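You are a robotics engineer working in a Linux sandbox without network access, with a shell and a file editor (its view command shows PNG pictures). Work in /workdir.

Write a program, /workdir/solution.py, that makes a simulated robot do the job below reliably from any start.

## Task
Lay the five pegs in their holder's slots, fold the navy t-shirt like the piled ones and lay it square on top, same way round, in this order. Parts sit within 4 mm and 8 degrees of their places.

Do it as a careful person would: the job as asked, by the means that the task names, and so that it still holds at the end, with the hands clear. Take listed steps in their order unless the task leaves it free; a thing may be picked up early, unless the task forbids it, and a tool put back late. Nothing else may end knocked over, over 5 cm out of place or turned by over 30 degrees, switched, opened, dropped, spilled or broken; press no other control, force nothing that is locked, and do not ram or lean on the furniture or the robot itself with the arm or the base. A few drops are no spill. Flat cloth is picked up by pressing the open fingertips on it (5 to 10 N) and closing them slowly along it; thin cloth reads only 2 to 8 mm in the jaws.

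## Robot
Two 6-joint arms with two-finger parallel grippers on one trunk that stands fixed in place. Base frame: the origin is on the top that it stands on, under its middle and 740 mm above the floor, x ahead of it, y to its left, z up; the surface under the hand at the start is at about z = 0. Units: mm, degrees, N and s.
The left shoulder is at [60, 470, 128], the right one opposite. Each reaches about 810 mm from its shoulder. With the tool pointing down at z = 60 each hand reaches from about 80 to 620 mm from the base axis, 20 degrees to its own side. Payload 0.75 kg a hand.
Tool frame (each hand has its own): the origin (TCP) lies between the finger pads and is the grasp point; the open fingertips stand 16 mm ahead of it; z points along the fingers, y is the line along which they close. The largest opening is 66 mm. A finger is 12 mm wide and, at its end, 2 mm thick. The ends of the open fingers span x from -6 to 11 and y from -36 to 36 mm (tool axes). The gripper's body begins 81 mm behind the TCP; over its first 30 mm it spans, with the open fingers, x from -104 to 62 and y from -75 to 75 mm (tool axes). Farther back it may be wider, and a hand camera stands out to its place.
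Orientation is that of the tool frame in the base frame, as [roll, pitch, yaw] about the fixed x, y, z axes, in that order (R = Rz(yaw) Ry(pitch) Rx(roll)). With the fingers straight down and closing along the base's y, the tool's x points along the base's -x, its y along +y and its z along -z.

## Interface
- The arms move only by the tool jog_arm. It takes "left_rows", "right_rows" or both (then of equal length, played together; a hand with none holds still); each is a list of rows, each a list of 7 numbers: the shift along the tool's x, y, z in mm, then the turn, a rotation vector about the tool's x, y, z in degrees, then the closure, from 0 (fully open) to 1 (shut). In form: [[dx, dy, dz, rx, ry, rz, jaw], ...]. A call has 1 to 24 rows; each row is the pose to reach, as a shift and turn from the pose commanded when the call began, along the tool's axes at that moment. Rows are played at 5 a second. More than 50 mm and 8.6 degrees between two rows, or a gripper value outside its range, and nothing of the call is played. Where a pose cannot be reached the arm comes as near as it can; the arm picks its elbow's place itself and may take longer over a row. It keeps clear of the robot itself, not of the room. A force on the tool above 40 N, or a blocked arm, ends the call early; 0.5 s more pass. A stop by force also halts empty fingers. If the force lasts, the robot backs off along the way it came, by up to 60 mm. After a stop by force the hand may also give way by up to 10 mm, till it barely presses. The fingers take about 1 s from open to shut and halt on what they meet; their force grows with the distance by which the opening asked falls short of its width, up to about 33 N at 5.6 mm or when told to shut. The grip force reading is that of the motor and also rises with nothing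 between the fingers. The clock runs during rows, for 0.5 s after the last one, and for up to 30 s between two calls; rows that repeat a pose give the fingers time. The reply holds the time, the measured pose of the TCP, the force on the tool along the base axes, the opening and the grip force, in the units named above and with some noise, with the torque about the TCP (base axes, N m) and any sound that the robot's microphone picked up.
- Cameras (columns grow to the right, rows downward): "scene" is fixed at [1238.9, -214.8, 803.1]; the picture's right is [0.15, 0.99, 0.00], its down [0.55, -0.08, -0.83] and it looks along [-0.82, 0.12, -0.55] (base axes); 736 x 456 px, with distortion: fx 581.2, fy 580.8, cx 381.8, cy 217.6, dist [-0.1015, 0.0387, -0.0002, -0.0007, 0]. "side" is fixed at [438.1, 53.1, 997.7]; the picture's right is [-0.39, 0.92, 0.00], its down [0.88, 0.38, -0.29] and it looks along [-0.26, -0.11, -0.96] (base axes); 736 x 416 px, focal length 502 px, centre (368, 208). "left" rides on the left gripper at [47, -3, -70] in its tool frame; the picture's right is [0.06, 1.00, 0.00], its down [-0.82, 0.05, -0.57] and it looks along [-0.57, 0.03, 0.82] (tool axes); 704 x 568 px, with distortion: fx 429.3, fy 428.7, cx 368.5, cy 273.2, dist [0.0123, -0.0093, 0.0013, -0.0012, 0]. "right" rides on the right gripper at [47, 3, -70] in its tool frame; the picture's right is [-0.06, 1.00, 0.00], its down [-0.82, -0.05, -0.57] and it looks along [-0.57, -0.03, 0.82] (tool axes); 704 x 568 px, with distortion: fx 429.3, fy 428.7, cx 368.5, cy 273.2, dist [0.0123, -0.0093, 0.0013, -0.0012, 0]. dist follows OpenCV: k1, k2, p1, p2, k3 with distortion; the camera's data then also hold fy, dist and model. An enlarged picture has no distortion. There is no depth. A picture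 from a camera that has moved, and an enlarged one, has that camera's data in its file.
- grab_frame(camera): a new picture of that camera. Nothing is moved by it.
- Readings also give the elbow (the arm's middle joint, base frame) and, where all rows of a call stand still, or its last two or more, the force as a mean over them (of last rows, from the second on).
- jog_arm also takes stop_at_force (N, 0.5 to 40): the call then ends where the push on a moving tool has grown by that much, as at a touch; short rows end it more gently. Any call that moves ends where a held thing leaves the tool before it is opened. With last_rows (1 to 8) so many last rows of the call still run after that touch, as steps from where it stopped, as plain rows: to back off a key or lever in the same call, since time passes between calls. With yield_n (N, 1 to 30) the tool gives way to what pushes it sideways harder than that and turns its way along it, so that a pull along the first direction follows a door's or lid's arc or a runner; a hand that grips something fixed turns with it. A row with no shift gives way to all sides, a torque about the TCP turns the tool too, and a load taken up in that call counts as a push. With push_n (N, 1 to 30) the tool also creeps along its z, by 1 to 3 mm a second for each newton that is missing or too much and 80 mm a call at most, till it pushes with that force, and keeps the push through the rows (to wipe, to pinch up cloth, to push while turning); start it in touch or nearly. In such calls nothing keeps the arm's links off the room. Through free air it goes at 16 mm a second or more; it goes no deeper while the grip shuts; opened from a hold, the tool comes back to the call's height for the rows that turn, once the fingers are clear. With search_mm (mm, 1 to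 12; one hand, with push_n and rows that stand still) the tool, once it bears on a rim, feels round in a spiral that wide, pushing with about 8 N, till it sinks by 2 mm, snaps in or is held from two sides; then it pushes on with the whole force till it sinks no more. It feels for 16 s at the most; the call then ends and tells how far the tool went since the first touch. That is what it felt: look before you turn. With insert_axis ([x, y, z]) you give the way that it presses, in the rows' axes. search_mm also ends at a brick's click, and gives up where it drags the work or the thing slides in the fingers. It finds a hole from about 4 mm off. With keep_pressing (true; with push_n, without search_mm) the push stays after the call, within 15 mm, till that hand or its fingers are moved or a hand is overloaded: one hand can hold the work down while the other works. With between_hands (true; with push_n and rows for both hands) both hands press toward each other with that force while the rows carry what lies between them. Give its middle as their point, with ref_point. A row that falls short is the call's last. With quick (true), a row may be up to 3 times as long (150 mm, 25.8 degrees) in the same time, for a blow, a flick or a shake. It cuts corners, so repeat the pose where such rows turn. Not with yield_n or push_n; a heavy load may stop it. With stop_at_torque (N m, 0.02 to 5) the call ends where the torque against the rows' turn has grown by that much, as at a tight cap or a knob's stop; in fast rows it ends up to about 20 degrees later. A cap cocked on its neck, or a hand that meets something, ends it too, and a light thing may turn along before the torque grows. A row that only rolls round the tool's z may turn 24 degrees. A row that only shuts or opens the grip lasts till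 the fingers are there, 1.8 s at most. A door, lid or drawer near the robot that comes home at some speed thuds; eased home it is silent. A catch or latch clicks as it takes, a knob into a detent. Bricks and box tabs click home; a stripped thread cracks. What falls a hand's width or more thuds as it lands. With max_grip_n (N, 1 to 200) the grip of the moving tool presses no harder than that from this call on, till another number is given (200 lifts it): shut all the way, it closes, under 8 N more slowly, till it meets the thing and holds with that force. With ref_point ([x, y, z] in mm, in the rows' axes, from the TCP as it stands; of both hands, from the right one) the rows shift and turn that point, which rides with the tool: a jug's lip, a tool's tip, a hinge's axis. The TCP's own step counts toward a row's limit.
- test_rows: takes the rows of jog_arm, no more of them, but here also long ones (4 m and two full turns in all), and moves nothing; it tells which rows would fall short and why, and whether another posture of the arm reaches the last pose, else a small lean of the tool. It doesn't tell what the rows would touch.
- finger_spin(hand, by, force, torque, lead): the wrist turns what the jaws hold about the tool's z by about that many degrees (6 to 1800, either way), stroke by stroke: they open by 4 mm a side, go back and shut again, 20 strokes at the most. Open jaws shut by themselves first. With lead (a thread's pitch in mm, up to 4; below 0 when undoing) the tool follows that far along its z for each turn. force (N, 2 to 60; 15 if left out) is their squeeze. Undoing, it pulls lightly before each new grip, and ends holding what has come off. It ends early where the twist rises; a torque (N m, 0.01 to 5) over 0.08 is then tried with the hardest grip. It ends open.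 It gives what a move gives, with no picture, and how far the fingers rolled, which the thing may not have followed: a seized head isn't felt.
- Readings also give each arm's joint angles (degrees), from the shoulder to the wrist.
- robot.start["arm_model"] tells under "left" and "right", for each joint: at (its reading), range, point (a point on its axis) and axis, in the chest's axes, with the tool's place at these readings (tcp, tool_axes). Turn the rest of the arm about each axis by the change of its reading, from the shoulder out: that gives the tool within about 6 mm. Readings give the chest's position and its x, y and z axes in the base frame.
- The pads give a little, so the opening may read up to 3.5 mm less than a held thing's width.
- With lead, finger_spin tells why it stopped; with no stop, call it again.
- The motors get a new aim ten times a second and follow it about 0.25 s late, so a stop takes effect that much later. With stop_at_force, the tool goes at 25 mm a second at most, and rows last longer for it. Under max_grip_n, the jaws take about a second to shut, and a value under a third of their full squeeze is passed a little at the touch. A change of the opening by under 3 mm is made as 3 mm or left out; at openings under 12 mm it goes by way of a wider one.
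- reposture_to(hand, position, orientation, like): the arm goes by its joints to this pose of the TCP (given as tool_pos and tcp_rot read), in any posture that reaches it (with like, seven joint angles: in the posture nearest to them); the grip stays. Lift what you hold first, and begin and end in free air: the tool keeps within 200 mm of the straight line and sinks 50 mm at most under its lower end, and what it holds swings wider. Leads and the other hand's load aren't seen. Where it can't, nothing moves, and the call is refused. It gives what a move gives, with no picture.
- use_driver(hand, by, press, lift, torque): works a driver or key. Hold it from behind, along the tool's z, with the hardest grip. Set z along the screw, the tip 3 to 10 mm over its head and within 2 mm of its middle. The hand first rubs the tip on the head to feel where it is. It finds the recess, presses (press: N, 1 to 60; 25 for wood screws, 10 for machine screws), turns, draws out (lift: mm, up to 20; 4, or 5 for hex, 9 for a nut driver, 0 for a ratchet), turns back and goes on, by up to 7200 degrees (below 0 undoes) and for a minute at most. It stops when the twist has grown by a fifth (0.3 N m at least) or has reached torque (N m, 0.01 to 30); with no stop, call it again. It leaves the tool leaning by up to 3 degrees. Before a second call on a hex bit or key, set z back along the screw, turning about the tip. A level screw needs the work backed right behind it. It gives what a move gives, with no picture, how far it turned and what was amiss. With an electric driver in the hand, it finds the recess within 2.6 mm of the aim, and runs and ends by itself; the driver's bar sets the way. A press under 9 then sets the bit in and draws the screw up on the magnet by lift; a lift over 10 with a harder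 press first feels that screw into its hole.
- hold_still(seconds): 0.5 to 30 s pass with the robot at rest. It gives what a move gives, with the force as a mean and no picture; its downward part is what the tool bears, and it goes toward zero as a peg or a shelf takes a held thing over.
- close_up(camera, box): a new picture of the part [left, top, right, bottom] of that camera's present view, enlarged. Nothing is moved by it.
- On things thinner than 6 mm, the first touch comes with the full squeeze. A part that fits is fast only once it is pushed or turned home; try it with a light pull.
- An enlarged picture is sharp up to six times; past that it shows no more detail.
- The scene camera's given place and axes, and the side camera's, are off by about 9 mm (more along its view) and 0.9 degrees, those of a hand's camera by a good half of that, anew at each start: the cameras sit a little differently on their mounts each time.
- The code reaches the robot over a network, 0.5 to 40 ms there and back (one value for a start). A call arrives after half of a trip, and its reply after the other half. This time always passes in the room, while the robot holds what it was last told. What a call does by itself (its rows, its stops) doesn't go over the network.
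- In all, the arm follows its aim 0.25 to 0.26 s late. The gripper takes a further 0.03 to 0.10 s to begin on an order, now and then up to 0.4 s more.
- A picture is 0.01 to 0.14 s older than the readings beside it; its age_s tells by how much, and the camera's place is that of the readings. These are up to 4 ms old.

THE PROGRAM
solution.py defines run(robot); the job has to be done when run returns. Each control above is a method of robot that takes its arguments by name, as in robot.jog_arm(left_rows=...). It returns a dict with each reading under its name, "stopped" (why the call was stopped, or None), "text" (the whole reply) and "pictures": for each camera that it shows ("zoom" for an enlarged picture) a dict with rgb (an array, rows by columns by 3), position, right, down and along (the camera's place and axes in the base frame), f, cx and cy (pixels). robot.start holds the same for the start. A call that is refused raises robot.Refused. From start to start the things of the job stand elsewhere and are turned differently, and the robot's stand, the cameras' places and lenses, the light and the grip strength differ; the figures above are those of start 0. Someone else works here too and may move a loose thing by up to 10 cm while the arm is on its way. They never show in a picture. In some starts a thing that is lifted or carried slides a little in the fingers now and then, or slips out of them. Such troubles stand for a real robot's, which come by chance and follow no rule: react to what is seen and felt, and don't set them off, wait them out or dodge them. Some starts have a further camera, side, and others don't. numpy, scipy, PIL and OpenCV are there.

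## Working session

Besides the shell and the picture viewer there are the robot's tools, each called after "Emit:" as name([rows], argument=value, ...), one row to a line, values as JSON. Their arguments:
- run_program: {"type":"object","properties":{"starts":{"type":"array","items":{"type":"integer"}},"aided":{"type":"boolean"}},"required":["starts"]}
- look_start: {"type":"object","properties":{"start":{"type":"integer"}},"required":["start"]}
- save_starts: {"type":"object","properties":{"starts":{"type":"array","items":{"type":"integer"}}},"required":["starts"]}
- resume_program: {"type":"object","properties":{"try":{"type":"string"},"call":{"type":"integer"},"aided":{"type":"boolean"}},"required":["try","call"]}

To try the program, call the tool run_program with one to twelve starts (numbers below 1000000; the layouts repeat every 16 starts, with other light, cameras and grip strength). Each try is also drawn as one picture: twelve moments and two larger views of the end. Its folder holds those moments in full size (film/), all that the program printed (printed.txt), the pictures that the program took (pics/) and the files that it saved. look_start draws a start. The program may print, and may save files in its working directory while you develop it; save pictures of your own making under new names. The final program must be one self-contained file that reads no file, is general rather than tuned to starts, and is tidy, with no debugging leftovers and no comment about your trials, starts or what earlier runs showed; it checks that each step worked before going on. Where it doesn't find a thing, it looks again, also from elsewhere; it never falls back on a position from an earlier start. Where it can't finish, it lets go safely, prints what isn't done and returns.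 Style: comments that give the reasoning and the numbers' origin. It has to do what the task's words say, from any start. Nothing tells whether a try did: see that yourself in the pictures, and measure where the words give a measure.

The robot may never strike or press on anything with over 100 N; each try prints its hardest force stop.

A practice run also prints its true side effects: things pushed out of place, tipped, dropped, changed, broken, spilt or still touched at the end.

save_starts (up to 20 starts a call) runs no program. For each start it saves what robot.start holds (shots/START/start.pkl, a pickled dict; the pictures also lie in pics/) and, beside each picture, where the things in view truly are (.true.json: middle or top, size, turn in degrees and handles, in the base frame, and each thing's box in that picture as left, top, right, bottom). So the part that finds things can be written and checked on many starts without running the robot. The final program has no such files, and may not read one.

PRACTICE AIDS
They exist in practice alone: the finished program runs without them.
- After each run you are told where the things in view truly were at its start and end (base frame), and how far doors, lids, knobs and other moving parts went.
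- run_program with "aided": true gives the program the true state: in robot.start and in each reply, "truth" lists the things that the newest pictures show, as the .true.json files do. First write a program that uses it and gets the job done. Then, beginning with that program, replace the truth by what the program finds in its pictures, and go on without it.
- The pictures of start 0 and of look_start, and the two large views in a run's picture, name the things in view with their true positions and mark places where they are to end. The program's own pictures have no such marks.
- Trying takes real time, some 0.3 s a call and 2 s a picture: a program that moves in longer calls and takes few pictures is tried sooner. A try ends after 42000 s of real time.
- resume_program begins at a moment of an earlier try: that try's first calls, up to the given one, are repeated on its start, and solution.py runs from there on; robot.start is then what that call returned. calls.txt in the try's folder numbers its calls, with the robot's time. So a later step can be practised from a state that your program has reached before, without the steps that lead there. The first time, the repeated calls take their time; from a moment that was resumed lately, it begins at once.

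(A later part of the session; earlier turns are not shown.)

```bash
cd /workdir; ls; wc -l src/*.py solution.py; cat src/80_shirt.py
```

```text
__pycache__
exp
pics
runs
shots
solution.py
src
src_bak_053
src_bak_055
src_bak_057
src_bak_064
src_bak_066
src_bak_068
src_bak_069
src_bak_070
start0
tools
v
    90 src/10_geometry.py
   302 src/20_arm.py
   373 src/30_sight.py
   242 src/40_calibration.py
   373 src/50_pegs.py
   165 src/60_cloth_sight.py
   249 src/70_slide.py
   554 src/80_shirt.py
    26 src/90_run.py
   110 src/dev.py
  2486 solution.py
  4970 total
# --------------------------------------------------------------------- shirt

def cloth_grip(arm, place, yaw, opening, lean=24, z=0.0):
    """The step for a pinch. Leaning fingers raise a thicker ridge than upright ones."""
    for angle in sorted(range(-20, 52, 2), key=lambda angle: abs(angle - lean)):
        if all(arm.reaches(tool_pose(at_height(place, z + above), yaw, angle * toward(yaw)))
               for above in (-8, 40)):
            return step(at_height(place, z), yaw, angle * toward(yaw), opening)
    raise Setback(f"the {arm.name} hand cannot reach the shirt")


def arch(start, end, height, z_end, legs=6):
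    """Steps along a half ellipse between two places, which turns a flap of cloth over."""
    turns = np.linspace(0, np.pi, legs + 1)[1:]
    return [step(at_height(start[:2] + (end[:2] - start[:2]) * (1 - np.cos(turn)) / 2,
                           max(height * np.sin(turn), z_end))) for turn in turns]


class ClothHands:
    """Pinching, carrying and letting go of cloth."""

    def __init__(self, cell):
        self.cell, self.hands, self.eyes = cell, cell.hands, cell.eyes

    def look_from(self, steps, z=4.0, wide=True):
        """A chart from these hands' cameras; if wide, the scene camera fills in what they miss."""
        self.hands.move({arm: [self.cell.rise_step(arm, 90), pose_step, step(rows=2)]
                         for arm, pose_step in steps.items()}, stride=46)
        names = [arm.name for arm in steps] + ["scene"] * wide
        return Chart([self.eyes.look(name) for name in names], z)

    def survey_step(self, arm, lean=0):
        return step((335, arm.side * 225, 360), -90 * arm.side, (0, -arm.side * lean), FULL_OPENING)

    def survey(self, z=4.0, lean=0):
        """The middle of the table, each side edge of the shirt from the hand that faces it.

        Upright the hands see out to the sleeves; leaning they see all of the midline.
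        """
        return self.look_from({arm: self.survey_step(arm, lean) for arm in self.hands.both}, z)

    def come_down(self, grips, high=60):
        """Bring the fingertips from above to where they nearly touch the cloth."""
        self.hands.move({arm: [self.cell.rise_step(arm, high), raised(grip, high), raised(grip, 16)]
                         for arm, grip in grips.items()}, stride=46)
        self.hands.move({arm: [raised(grip, 7)] for arm, grip in grips.items()})

    def wipe(self, grips, ends):
        """Press the fingertips on the cloth and slide it, till they are at these places."""
        self.come_down(grips)
        rows = max(norm(ends[arm] - arm.tip[:2]) for arm in grips) / 12
        slides = {arm: step(at_height(ends[arm], arm.aim["tip"][2]), rows=rows) for arm in grips}
        self.hands.press({arm: [step(rows=3), slide] for arm, slide in slides.items()}, 5)
        self.hands.move({arm: [step(arm.tip + (0, 0, 70))] for arm in grips})

    def pinch(self, grips, least=1.5):
        """Press the open fingertips on the cloth and close them; True once all hold some.

        One layer reads 2 mm in the jaws, and less than that slips out.
        """
        for high in (60, 30, 30):
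            self.come_down(grips, high)
            # The push needs a row more for each millimetre that a hand has stopped too high.
            # Closing by 10 mm a row is slow enough to gather the cloth.
            wait = np.clip(2 + max(arm.miss()[2] for arm in grips), 2, 12)
            rows = np.ceil((max(grip["opening"] for grip in grips.values()) - 16) / 10.5)
            self.hands.press({arm: [step(rows=wait), step(opening=16, rows=rows)]
                              for arm in grips}, 7)
            self.hands.move({arm: [step(opening=0, rows=2)] for arm in grips})
            log("  pinch", [(arm.name, arm.width, arm.tip, arm.tip[:2] - grip["tip"][:2], round(norm(grip["lean"]))) for arm, grip in grips.items()])  #dev
            grips = {arm: dict(grip, opening=min(grip["opening"] + 6, 60))
                     for arm, grip in grips.items() if arm.width < least}
            if not grips:
                return True
            self.hands.move({arm: [raised(step(arm.aim["tip"], opening=grip["opening"], rows=3), 6)]
                             for arm, grip in grips.items()})
        return False

    def take_corner(self, arm, place, way, yaw, z=0.0):
        """Pinch the corner that lies farthest along a heading, from about this yaw.

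        place is where to look for it first. Returns how far from it the hand holds the cloth.
        """
        # To the scene camera, cloth that hangs in the air can look like a corner on the table.
        for wide in (True, False) * 3:
            chart = self.look_from({arm: self.over_corner(arm, place, yaw)}, z + 4, wide)
            if not chart.shows_shirt():
                continue
            expected, place = place, utmost(chart.cloth(), way)
            log("  corner", arm.name, expected, place, truth_shirt())  #dev
            if norm(place - expected) < 60:  # or else it is looked at again from nearer
                self.pinch({arm: cloth_grip(arm, *chart.grip_near(place, yaw, 46), 46, z=z)})
                if self.holds(arm):
                    return norm(arm.tip[:2] - place)
        raise Setback("a corner of the shirt cannot be picked up")

    def over_corner(self, arm, place, yaw):
        target = place + 25 * toward(yaw)
        for distance in (170, 230, 300):
            pose_step = vantage(arm, target, distance, wrap(yaw - arm.bearing(target)))
            if pose_step:
                return pose_step
        return step(at_height(place, 170), yaw, (0, 0), FULL_OPENING)

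    def holds(self, arm):
        return arm.aim["opening"] < 1 and arm.width > 0.6

    def carry(self, paths, stride=40.0, **options):
        """Move with the cloth, and make sure that it comes along."""
        if not (self.hands.move(paths, stride, **options) and all(map(self.holds, paths))):
            raise Setback("the shirt slipped out of the fingers")

    def lay(self, paths, stride=40.0):
        """The same for a path that ends on the table, where a slip does no harm."""
        if not self.hands.move(paths, stride) and any(
                norm(arm.tip - path[-1]["tip"]) > 60 for arm, path in paths.items()):
            raise Setback("the shirt slipped out of the fingers")

    def release(self, *arms, sweep=(0, 0, 0)):
        """Open the fingers, brush the pinched ridge over by sweep, and rise."""
        self.hands.move({arm: [step(opening=30 if any(sweep) else 44, rows=3),
                               step(arm.aim["tip"] + sweep, rows=3 if any(sweep) else 1),
                               step(arm.aim["tip"] + sweep + (0, 0, 70))] for arm in arms})

    def abreast(self, pose, span, lean, *legs):
        """Paths for both hands, facing each other across a pose's x axis.

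        lean is along that axis and toward each other. A leg is x, z and, for a pause, rows.
        """
        return {arm: [step(carry(pose, (x, arm.side * span / 2, z)), yaw_of(pose) - 90 * arm.side,
                           pose[:2, :2] @ (lean[0], -arm.side * lean[1]), rows=max(rows, default=1))
                      for x, z, *rows in legs] for arm in self.hands.both}


class ShirtJob:
    """Spreads the shirt face down midway between the arms, folds it and stacks it.

    Cloth keeps its shape only between two hands, and the pile lies where only the left
    one reaches. So the pile is slid nearer for the stacking, and slid back afterwards.
    """

    HALF_WIDTH, LENGTH = 98.0, 232.0  # a piled shirt has 107 and 244; folds relax outward
    CLEAR = 297.0  # a sleeve reaches 260 mm from the middle
    HEM = 82.0  # of the spread shirt, which just fits between the pole and the table's edge

    def __init__(self, cell, holder_pose):
        self.cell, self.hands, self.cloth = cell, cell.hands, ClothHands(cell)
        self.left, self.right = cell.left, cell.right
        self.chart = self.cloth.survey()
        table = self.chart.table()
        self.front = Chart.PLACES[table][:, 0].max()
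        log("table", self.front, Chart.PLACES[table][:, 1].min())  #dev
        self.pile = Pile(cell, table)
        self.holder = Holder(cell, table, holder_pose)
        self.frame = None  # of the spread shirt, as for SHIRT_OUTLINE
        self.lead = (self.right, -90)  # which hand starts the spreading, at which end of the shirt

    def run(self):
        """True once a look shows the folded shirt square on the pile."""
        for _ in range(24):
            try:
                self.make_room()
                dev_stage(self, "room")  #dev
                self.spread()
                dev_stage(self, "spread")  #dev
                self.fold_sides()
                dev_stage(self, "sides")  #dev
                self.fold_in_half()
                dev_stage(self, "half")  #dev
                self.fetch_pile()
                dev_stage(self, "fetch")  #dev
                self.stack()
                dev_stage(self, "stack")  #dev
                self.check_stack()
                return True
            except Setback as setback:
                print("Shirt:", setback)
                self.put_down()
                self.chart = self.cloth.survey()
                if dev_stage(self, "bad"): return False  #dev
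        return False

    def put_down(self):
        """Trail what is still held onto the middle of the table, each side toward its own arm."""
        holding = [arm for arm in (self.right, self.left) if self.cloth.holds(arm)][:1]
        for arm in self.hands.both:
            if arm not in holding:
                self.cloth.release(arm)
                self.cell.rest(arm)
        for arm in holding:
            self.hands.go(arm, self.cell.rise_step(arm, 200),
                          step((330, -120 * arm.side, 560), -60 * arm.side, (0, 0)),
                          step((330, 170 * arm.side, 70)), stride=46)
            self.cloth.release(arm)

    def make_room(self):
        self.cell.rest(self.left)
        self.holder.slide(lambda corners: corners.imag.max(-1) + self.CLEAR, self.chart.shirt)
        if self.pile.pose is None:
            self.pile.locate()

    # ---- spreading

    def spread(self):
        """Lay the shirt flat and face down.

        The lowest point of a hanging shirt is a corner. So the hands take it by turns,
        until the shirt has its full length between them.
        """
        (arm, way), self.lead = self.lead, (self.right, -90)
        if norm(utmost(self.chart.cloth(), way) - arm.shoulder[:2]) > 700:
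            self.hand_over(self.hands.other(arm), way)
            way = 90 * arm.side
        bites = {arm: self.take_utmost(arm, way)}
        for _ in range(6):
            self.trail(arm)
            arm = self.hands.other(arm)
            bites[arm] = self.cloth.take_corner(arm, np.array([330.0, -10 * arm.side]),
                                                90 * arm.side, -90 * arm.side)
            log("  chord", norm(self.left.tip - self.right.tip))  #dev
            if norm(self.left.tip - self.right.tip) > 395:  # some 430 for a whole diagonal
                break
        self.lay_out(self.find_sleeves(bites))
        if self.lies_face_up():
            self.hand_over(self.left, 90)  # with the sleeves in the other hands it lands face down
            raise Setback("the shirt lies face up")

    def take_utmost(self, arm, way):
        """Pinch what sticks out farthest along a heading, with the camera clear of the heap."""
        corner = utmost(self.chart.cloth(), way)
        self.cell.rest(self.hands.other(arm))
        yaw = arm.bearing(corner)
        if norm(corner - arm.shoulder[:2]) < 600:
            yaw += np.clip(wrap(way + 180 - yaw), -70, 70)
        on_pile = np.all(np.abs(within(self.pile.pose, corner)) < Pile.HALF + 50)
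        return self.cloth.take_corner(arm, corner, way, yaw, Pile.TOP * on_pile)

    def hand_over(self, arm, way):
        """Bring what lies farthest along a heading to the other hand's side."""
        self.take_utmost(arm, way)
        side = arm.side
        self.cloth.carry({arm: [
            self.cell.rise_step(arm, 120), step((330, 200 * side, 350), -60 * side, (0, 0)),
            step((330, 250 * side, 560)), step((330, -150 * side, 50))]}, stride=46)
        self.cloth.release(arm)
        self.chart = self.cloth.survey()

    def trail(self, arm):
        """Hang the shirt from one hand and trail it down, its lowest corner toward the other."""
        other, side = self.hands.other(arm), arm.side
        if self.cloth.holds(other):
            self.cloth.release(other)
            self.cell.rest(other)
        self.cloth.carry({arm: [
            self.cell.rise_step(arm, 120), step((330, -60 * side, 350), -60 * side, (0, 0)),
            step((330, -120 * side, 600)), step(rows=2)]}, stride=46)
        # It hangs some 530 mm long from a corner, and less from a fold. Its end follows the
        # hand half a second late, and has to be under way when it touches, or it crumples.
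        length = 600 - self.hanging(330)[:, 0].min()
        log("  length", length, truth_shirt())  #dev
        scale = 1 if length > 470 else max(length / 530, 0.55)
        self.cloth.carry({arm: [step((330, 0, 550 * scale), rows=4),
                                step((330, 335 * side * scale, 330 * scale), lean=(0, -50 * side),
                                     rows=11 * scale)]}, stride=46)
        self.pile.cover = None

        def in_the_way(corners):
            return self.CLEAR - corners.imag.min(-1)
        if arm is self.right and in_the_way(self.pile.corners_at(self.pile.pose)) > 12:
            self.pile.slide(in_the_way, Chart([self.cell.eyes.look("scene")]).shirt)

    def hanging(self, x):
        """The places, as z and y, that the shirt covers where it hangs at this x."""
        return Chart([self.cell.eyes.look("scene")], 0, frame((x, 0, 0), (0, -90, 0))).cloth()

    def find_sleeves(self, bites, done=()):
        """Regrip until the shirt hangs by both sleeves. Returns the span of the hands.

        Held by a sleeve and the opposite hem corner and laid toward the robot, the shirt
        shows its other sleeve, always with the same face up. Each hand takes its sleeve in
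        that way; then neither sleeve is twisted, and the collar hangs on the far side.
        """
        for _ in range(8):
            span = np.clip(528 - sum(bites.values()), 430, 485)  # 528 from cuff to cuff
            log("  span", span, bites.values())  #dev
            if self.hangs_by_sleeves(span):
                free = next((arm for arm in self.hands.both if arm not in done), None)
                if not free:
                    return span
                self.lay(span, (190, 385), (240, 340), (470, 150), (480, 50))
                corner = (np.array([210.0, 165 * free.side]), 135, -90)
            else:
                self.lay(span + 25, (480, 400), (480, 380, 4), (170, 50))  # the diagonal is longer
                free = self.hand_for_loose_sleeve()
                corner, done = (np.array([460.0, 120 * free.side]), 35, -115), {*done, free}
            self.cloth.release(free)
            place, way, yaw = corner
            bites[free] = self.cloth.take_corner(free, place, way * free.side, yaw * free.side)
        raise Setback("the shirt's sleeves are not to be found")

    def hand_for_loose_sleeve(self):
        """A sleeve lands at x = 460 on its own hand's side, a hem corner just across the middle.

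        A shirt that is wound round the line between the hands lands shorter. No regrip along
        that line unwinds it, but hanging by its loose end does.
        """
        x, y = utmost(Chart([self.cell.eyes.look("scene")]).cloth(), 0)
        log("  loose end", x, y, truth_shirt())  #dev
        if x < 420:
            self.cloth.release(*self.hands.both)
            self.lead = (self.left if (y > 0) == (abs(y) > 100) else self.right, 0)
            raise Setback("the shirt hangs rolled up")
        return self.left if y > 0 else self.right

    def lay(self, span, *legs):
        """Carry the shirt between the hands, midway between the arms."""
        self.cloth.carry(self.cloth.abreast(np.eye(4), span, (0, 30), *legs), stride=43)

    def hangs_by_sleeves(self, span):
        """Stretch the shirt between the hands, and tell from its shape how they hold it."""
        x, z = 250, 420  # the hem hangs 370 mm below the sleeves
        self.cloth.carry({arm: [step(arm.tip + (0, 0, 40))] for arm in self.hands.both})
        self.lay(span, (x + 40, z), (x, z), (x, z, 2))
        # From both sleeves it is 340 mm wide down to the hem, and seems less while it swings.
        # From a diagonal it tapers toward the free sleeve.
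        for _ in range(2):
            self.lay(span, (x, z, 2))
            places = self.hanging(x)
            heights = places[:, 0] - places[:, 0].min()
            width = np.mean([(heights == height).sum() for height in (40, 50, 60)]) * Chart.CELL
            log("HANG", round(width), utmost(places, 180), truth_shirt())  #dev
            if not 230 <= width <= 270:
                break
        return width > 270

    def lay_out(self, span):
        """Lay the shirt away from the robot, hem first, and draw it smooth from both ends.

        The collar hangs 130 mm below the hands. They go no farther once it touches, or it
        would be overrun; that leaves a pleat across the chest.
        """
        self.lay(span, (72, 420), (72, 420, 3), (72, 372), (112, 330), (380, 135), (365, 25))
        self.cloth.release(*self.hands.both)
        self.chart = self.cloth.survey()
        log("LAID", truth_shirt())  #dev
        for _ in range(3):
            self.draw_by_shoulders()
            self.draw_by_hem()
            self.frame = flat((self.HEM + 485, 0), 0)
            misfit = self.misfit(SHIRT_OUTLINE, lean=0)
            if misfit < 10:
                return
            if misfit > 40:  # more than a pleat
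                break
        raise Setback("the shirt does not lie flat")

    def draw_by_shoulders(self):
        """Just beyond the table's edge, a collar that is tucked under falls out.

        The cuffs have to stay 35 mm short of that edge, lest the whole shirt slide off.
        """
        self.frame, cuffs = np.eye(4), max(utmost(self.chart.cloth(), way)[0] for way in (90, -90))
        # Both fingers stand on the cloth, between the shoulder's edge and the pleat.
        places = {arm: self.border(np.array([300.0, 85 * arm.side]), 0) + (-29, 6 * arm.side)
                  for arm in self.hands.both}
        held = self.take(places, (-90, 90), 40, lean=30)
        end = self.front + min(-8, *(x - cuffs - 35 for x, _ in held.values()))
        log("  cuffs", cuffs, held.values(), end)  #dev
        self.cloth.lay({arm: [step((x + 25, y, 50)), step((end, y + 3 * arm.side, 65)),
                              step(rows=2), step((end, y + 3 * arm.side, 16))]
                        for arm, (x, y) in held.items()}, stride=28)
        self.cloth.release(*self.hands.both)

    def draw_by_hem(self):
        """Slide the shirt back onto the table, square and midway between the arms."""
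        places = self.cloth.survey().cloth()
        log("DRAWN", truth_shirt())  #dev
        corners = {arm: utmost(places, 140 * arm.side) + (21, -23 * arm.side)
                   for arm in self.hands.both}
        span = norm(corners[self.left] - corners[self.right]) + 16  # leaning fingers drift inward
        self.cloth.wipe({arm: cloth_grip(arm, place, -90 * arm.side, 16, 20)
                         for arm, place in corners.items()},
                        {arm: np.array([self.HEM + 18, arm.side * span / 2]) for arm in corners})

    def lies_face_up(self):
        """The edge of the front neckline shows as a dark line from beyond the collar."""
        collar = self.frame @ frame((0, 0, 3))
        darkness = []
        for arm in self.hands.both:
            pose_step = vantage(arm, placed(collar, (-30, 0)), 200, -80 * arm.side)
            view = self.cell.view_from(arm, pose_step or self.cloth.survey_step(arm, 11))
            darkness.append(neckline(view, collar))
            log("FACE", arm.name, view.pose[:3, 3], darkness[-1])  #dev
            self.hands.go(arm, self.cloth.survey_step(arm), stride=46)
        return np.mean(darkness) > 0.05

    def misfit(self, outline, lean=11):
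        """Find the shirt's frame anew. Returns how near 90 % of its edge is to an outline."""
        self.chart = self.cloth.survey(6 if lean else 4, lean)
        edge = self.chart.edge(self.chart.shirt, self.chart.known)
        if len(edge) < 80:
            raise Setback("the shirt is not to be seen")
        self.frame, misses = fit_outline(edge, outline, [self.frame])
        log("CHECK", self.frame[:2, 3], round(yaw_of(self.frame), 1), np.percentile(misses, [50, 80, 90, 100]), truth_shirt())  #dev
        return np.percentile(misses, 90)

    # ---- folding; places are in the shirt's frame

    def border(self, place, way):
        """Where the cloth ends, going from a place along a heading."""
        places = within(self.frame @ flat(place, way), self.chart.cloth())
        along = places[np.abs(places[:, 1]) < 4, 0]
        return place + along.max(initial=0) * toward(way)

    def take(self, places, yaws, opening, lean=24, z=0.0, least=1.5):
        """Pinch at each hand's place. Returns the places at which they have the cloth."""
        grips = {arm: cloth_grip(arm, placed(self.frame, place), yaw_of(self.frame) + yaw,
                                 opening, lean, z)
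                 for (arm, place), yaw in zip(places.items(), yaws)}
        if not self.cloth.pinch(grips, least):
            raise Setback("the shirt's edge cannot be picked up")
        return {arm: within(self.frame, arm.tip) for arm in places}

    def turn_in(self, arm, edge, flat_edge, yaw, bite, height, z_end, sweep):
        """Turn a side edge over, so that the fold runs at a piled shirt's half width.

        It goes to the mirror image of flat_edge. One finger comes down 9 mm outside the edge
        and the other bite inside it; they slide some 6 mm forward as they press.
        """
        side = arm.side
        self.take({arm: edge - (0, side * (bite - 9) / 2) - 6 * toward(yaw)}, [yaw], bite + 9,
                  least=0.8)
        end = placed(self.frame, flat_edge * (1, -1) + (0, side * (2 * self.HALF_WIDTH + bite)))
        self.cloth.lay({arm: arch(arm.tip, end, height, z_end)}, stride=28)
        self.cloth.release(arm, sweep=-side * sweep * self.frame[:3, 1])
        self.hands.go(arm, self.cloth.survey_step(arm), stride=46)

    def cuffs(self):
        places = within(self.frame, self.chart.cloth())
        return {arm: utmost(places, 80 * arm.side) - (7, 0) for arm in self.hands.both}

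    def fold_sides(self):
        """The hem corners go first, since a sleeve that is turned in curls its hem corner."""
        flat_cuffs = self.cuffs()
        hem = self.border(np.array([-400.0, 0]), 180)[0]
        for arm in self.hands.both:
            edge = self.border(np.array([hem + 24, 0]), 90 * arm.side) - (10, 0)
            log("  hem corner", edge)  #dev
            # Going 16 mm toward the collar spares the side seam from dragging the sleeve.
            # The corner stops 12 mm short, since the sleeve's fold will draw it farther in.
            self.turn_in(arm, edge, edge + (16, -12 * arm.side), 180, 26, 70, 14, 36)
        self.chart = self.cloth.survey()
        cuffs = self.cuffs()
        log("  cuffs", flat_cuffs.values(), cuffs.values(), truth_shirt())  #dev
        for arm, z_end, sweep in ((self.right, 14, 36), (self.left, 22, 30)):
            self.turn_in(arm, cuffs[arm], flat_cuffs[arm], 0, 34, 105, z_end, sweep)
        if self.misfit(self.folded(473)) > 15:
            raise Setback("the shirt's sides are not folded straight")

    def end_grips(self, x, from_end, from_side):
        """Places in both corners of the end that lies toward the robot from x."""
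        inside, grips = self.border(np.array([x, 0.0]), 180) + (25, 0), {}
        for arm in self.hands.both:
            side = self.border(inside, 90 * arm.side)
            end = self.border(side - (0, 20 * arm.side), 180)  # the corner itself is rounded
            grips[arm] = np.array([end[0] + from_end, side[1] - from_side * arm.side])
        return grips

    def fold_in_half(self):
        """Lay the hem over onto the collar.

        The pinch curls the hem back. Kept taut both ways and let go in the air, the curl
        springs open, and reaches 45 mm beyond the fingers.
        """
        held = self.take(self.end_grips(-400, 10, 8), (-90, 90), 40, lean=28, least=2.2)
        log("  held", held.values())  #dev
        start, span = np.mean(list(held.values()), axis=0), norm(self.left.tip - self.right.tip)
        legs = [leg["tip"][::2] for leg in arch(start, np.array([-16.0, 0]), 215, 32, 8)]
        self.cloth.lay(self.cloth.abreast(self.frame, span + 20, (-20, 42), *legs), stride=35)
        self.cloth.release(*self.hands.both, sweep=20 * self.frame[:3, 0])
        self.check_packet()

    def check_packet(self):
        if self.misfit(self.folded(self.LENGTH)) > 15:
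            raise Setback("the shirt is not folded square")

    def folded(self, length):
        """The shirt's outline with its sides turned in; it tapers a little toward the hem."""
        width = self.HALF_WIDTH + 6
        return mirrored([(-10, 20), (0, 56), (-25, width), (-length, width - length / 30)])

    # ---- stacking

    def out_of_reach(self, corners):
        """By how much a pile with these corners misses a place where both hands can work."""
        near, far = corners[..., 2], corners[..., 3]
        misses = (abs(far - number(self.right.shoulder)) - 735,  # the right arm's reach, leaning
                  175 - near.real,  # room for the right hand beside the pole
                  3 * (np.abs(np.angle(far - near, deg=True) + 8) - 15))
        return sum(np.maximum(miss, 0) for miss in misses)

    def fetch_pile(self):
        self.cell.rest(self.right)
        if self.pile.slide(self.out_of_reach, self.chart.shirt) > 40:
            raise Setback("the pile cannot be brought within reach of both hands")
        self.check_packet()

    def stack(self):
        """Lift the packet by its fold and lay it collar first on the pile, which turns it over."""
        grips = self.end_grips(-150, 12, 14)
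        held = self.take(grips, (-90, 90), 46, lean=20, z=3, least=3)
        middle = np.mean(list(held.values()), axis=0)
        span = norm(self.left.tip - self.right.tip) + 16
        length = 12 - np.mean([x for x, _ in grips.values()])
        log("  held", held.values(), length, span)  #dev
        # Going toward the collar as it rises peels the packet off the table.
        lift = self.cloth.abreast(self.frame @ flat(middle, 0), span, (0, 20),
                                  (25, 90), (90, 200), (110, 280), (60, 320))
        # Legs from the collar's place, as shares of what hangs below the fingers. They follow
        # the curve of a chain that is as taut as the friction of its laid part allows.
        # Once let go, the fold rolls 8 mm outward.
        collar = self.pile.pose @ flat((-length / 2 - 8, middle[1]), 0, Pile.TOP)
        shares = np.array([(-0.07, 1.2), (-0.07, 1.03), (0.13, 0.92), (0.38, 0.76), (0.62, 0.55),
                           (0.84, 0.31), (0.95, 0.16)])
        above, *legs = shares * (length - 18)
        hang = self.cloth.abreast(collar, span, (0, 20), above, (*above, 3))
        self.cloth.carry({arm: lift[arm] + hang[arm] for arm in held}, stride=35)
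        dev_snap("scene")  #dev
        self.cloth.lay(self.cloth.abreast(collar, span, (-25, 30), *legs), stride=28)
        dev_zoom((*self.pile.pose[:2, 3], 50))  #dev
        self.cloth.release(*self.hands.both, sweep=20 * collar[:3, 0])

    def check_stack(self):
        """The task allows 25 mm in size and at the edges, and 15 mm for what sticks out."""
        self.cell.rest(self.right)
        edge = self.pile.learn_cover()
        # With the corners of its collar a piled shirt reaches 9 mm farther than its outline.
        misses = np.array([edge.min(0), edge.max(0)]) - np.outer((-1, 1), Pile.HALF) + (9, 0)
        sticks_out = max(bulge(edge, way) for way in (0, 90, -90))
        log("STACK", misses.ravel(), misses[1] - misses[0], sticks_out, truth_shirt(), truth_of(self.pile), truth_box())  #dev
        dev_zoom((*self.pile.pose[:2, 3], 50))  #dev
        if max(np.abs(misses).max(), np.abs(misses[1] - misses[0]).max()) > 25 or sticks_out > 15:
            raise Setback("the shirt does not lie square on the pile")

    def tidy(self):
        """Slide back what was slid aside. Returns the names of what is not back."""
        missing = []
        for slider in (self.pile, self.holder):
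            self.cell.rest(self.hands.other(slider.arm))
            if not slider.slide_home():
                missing.append(slider.NAME)
        return missing
```

```bash
cd /workdir; cat src/60_cloth_sight.py
```

```text
# ------------------------------------------------------------- finding cloth

def mirrored(half):
    """The polygon that is symmetric about its x axis and has this half."""
    return np.array(half + [(x, -y) for x, y in reversed(half)], float)


# Both as measured in the hand camera. The flat shirt's origin is midway between the corners
# of its neck, with the hem toward -x; the pile's is its middle, with the collar toward -x.
SHIRT_OUTLINE = mirrored([(-11, 20), (0, 56), (-24, 100), (-52, 165), (-113, 263), (-194, 215),
                          (-194, 176), (-483, 175)])
PILE_OUTLINE = mirrored([(112, 94), (0, 102), (-88, 103), (-113, 92)])


def off_outline(places, corners):
    """How far each place lies from the nearest side of a polygon."""
    sides = np.roll(corners, -1, axis=0) - corners
    offsets = places[:, None] - corners
    along = np.clip((offsets * sides).sum(-1) / (sides ** 2).sum(-1), 0, 1)
    return np.linalg.norm(offsets - along[..., None] * sides, axis=-1).min(1)


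def fit_outline(edge, corners, guesses):
    """The level pose that lays a polygon on the edge points, and how far off each of them is."""
    def misses(place):
        return off_outline(within(flat(place, place[2]), edge), corners)
    fits = [least_squares(misses, [*guess[:2, 3], yaw_of(guess)], loss="soft_l1", f_scale=3,
                          x_scale=(1, 1, 0.4), max_nfev=40) for guess in guesses]
    best = min(fits, key=lambda fit: fit.cost)
    return flat(best.x, best.x[2]), best.fun


def bulge(edge, way):
    """How far an outline sticks out beyond the straight line of its side toward a heading."""
    out, along = within(flat((0, 0), way), edge).T
    corners = (along < along.min() + 20) | (along > along.max() - 20)
    side = (out > out.max() - 40) & ~corners
    if side.sum() < 10:
        return np.inf
    return (out - np.polyval(np.polyfit(along[side], out[side], 1), along))[side].max()


def utmost(places, way):
    """The middle of the tip that lies farthest along a heading."""
    along = places @ toward(way)
    nearby = np.linalg.norm(places - places[along.argmax()], axis=1) < 25
    return places[nearby & (along > along.max() - 4)].mean(0)


def neckline(view, collar):
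    """By what share the darker half of a shirt's front neckline is darker than its sides.

    The front is cut out some 55 mm deep and 108 wide; the back has no such line.
    """
    shade = blurred(np.log(view.smooth[..., 2]), 0.6 * view.pixels_per_mm(collar[:3, 3]))
    across, darkest = np.linspace(-0.85, 0.85, 34), 0.0
    for depth, x, y in itertools.product(range(48, 67, 3), range(-10, 11, 2), range(-10, 11, 2)):
        arc = np.column_stack([x - depth * (1 - across ** 2) ** 0.75, y + 54 * across])
        normals = np.gradient(arc, axis=0)[:, ::-1] * (1, -1)
        normals /= np.linalg.norm(normals, axis=1, keepdims=True)
        lines = at_height(arc + np.multiply.outer((-4, 0, 4), normals), 0)
        inside, line, outside = view.sample(shade, carry(collar, lines))
        valley = np.minimum(inside, outside) - line
        darkest = max(darkest, np.median(valley.reshape(2, -1), axis=1).max())
    return darkest


def solid(mask, radius=2):
    """The mask without specks and thin streaks."""
    return cv2.morphologyEx(mask.astype(np.uint8), cv2.MORPH_OPEN, disc(radius)) > 0


def main_part(mask, weights=1.0):
    """The connected part of a mask that weighs most."""
    _, labels = cv2.connectedComponents(solid(mask).astype(np.uint8))
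    totals = np.bincount(labels.ravel(), (weights * (labels > 0)).ravel())
    return (labels == totals.argmax()) & (labels > 0)


class Chart:
    """The level z of a plane (the table's unless given), each cell from its best view.

    The best view is the one that looks at the cell most squarely and from nearest.
    """

    CELL = 2.0
    PLACES = np.stack(np.meshgrid(np.arange(30, 680, CELL), np.arange(-640, 820, CELL),
                                  indexing="ij"), -1)

    def __init__(self, views, z=4.0, plane=np.eye(4)):
        points = carry(plane, at_height(self.PLACES, z))
        best, layers = np.zeros(points.shape[:2]), np.zeros(points.shape[:2] + (4,))
        for view in views:
            rays = points - view.pose[:3, 3]
            merit = ((rays @ plane[:3, 2]) ** 2 / np.linalg.norm(rays, axis=-1) ** 3
                     * (view.sample(view.clear, points) > 0.99))
            shown = np.dstack([view.navy, view.grey, view.wood, np.log(view.smooth[..., 2])])
            layers[merit > best] = view.sample(shown, points)[merit > best]
            best = np.maximum(best, merit)
        self.known = best > 0
        self.navy, self.grey, self.wood = np.moveaxis(layers[..., :3] > 0.5, -1, 0)
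        self.shade = layers[..., 3]
        # Deep folds are too dark for any colour, and would cut the shirt in parts. A part
        # that hangs in the air is charted large and far off, and so counts for little.
        self.shirt = main_part(self.navy | ~self.known & ~solid(~self.navy, 5), best)
        log_chart(self, views, points)  #dev

    @classmethod
    def values(cls, layer, places):
        """A layer's values at some places."""
        cells = (np.asarray(places, float) - cls.PLACES[0, 0]) / cls.CELL
        return map_coordinates(np.asarray(layer, float), np.moveaxis(cells, -1, 0), order=1,
                               mode="nearest")

    @classmethod
    def depth(cls, mask):
        """How far each cell lies inside a mask; below zero outside it."""
        inside, outside = (cv2.distanceTransform(part.astype(np.uint8), cv2.DIST_L2, 5)
                           for part in (mask, ~mask))
        return cls.CELL * np.clip(inside - outside, -1e3, 1e3)

    def edge(self, mask, ground):
        """Places along the mask's outer edge where ground is seen beside it."""
        contours, _ = cv2.findContours(mask.astype(np.uint8), cv2.RETR_EXTERNAL,
                                       cv2.CHAIN_APPROX_NONE)
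        columns, rows = np.concatenate([np.zeros((0, 1, 2), int), *contours])[::2, 0].T
        seen = grown(ground & ~grown(mask, 1), 4)[rows, columns]
        return self.PLACES[rows[seen], columns[seen]]

    def table(self):
        """The mask of the table top, from its front and right edges; the others are far off."""
        wood = solid(self.wood, 5)
        if wood.sum() < 1000:
            raise Setback("the table is not to be seen")
        x, y = np.moveaxis(self.PLACES, -1, 0)
        # Wooden furniture beside the table, and what stands on it, spoil some of the lines.
        front = np.median((x * wood).max(0)[wood.any(0)])
        right = np.percentile((y * wood).min(1)[wood.any(1)], 65)
        # Beyond the right arm's foot, what looks like this table may be the next one.
        return (x < front) & (y > max(right, SHOULDERS["right"][1] - 55))

    def shows_shirt(self):
        return self.shirt.sum() >= 100  # 4 square centimetres

    def cloth(self):
        """The places that the shirt covers."""
        if not self.shows_shirt():
            raise Setback("the shirt is not to be seen")
        return self.PLACES[self.shirt]

    def grip_near(self, corner, yaw, opening):
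        """The place and yaw nearest to a corner that have both fingertips on the cloth."""
        depth = self.depth(self.shirt | ~self.known)
        places = self.cloth()
        best = (np.inf, corner, yaw)
        for turn in range(-20, 21, 10):
            fingertips = placed(flat((0, 0), yaw + turn),
                                list(itertools.product((-5, 5), (-opening / 2, opening / 2))))
            firm = self.values(depth, places[:, None] + fingertips).min(1) > 5
            costs = np.where(firm, np.linalg.norm(places - corner, axis=1) + abs(turn) / 10, np.inf)
            if costs.min() < best[0]:
                best = (costs.min(), places[costs.argmin()], yaw + turn)
        return best[1:]
```

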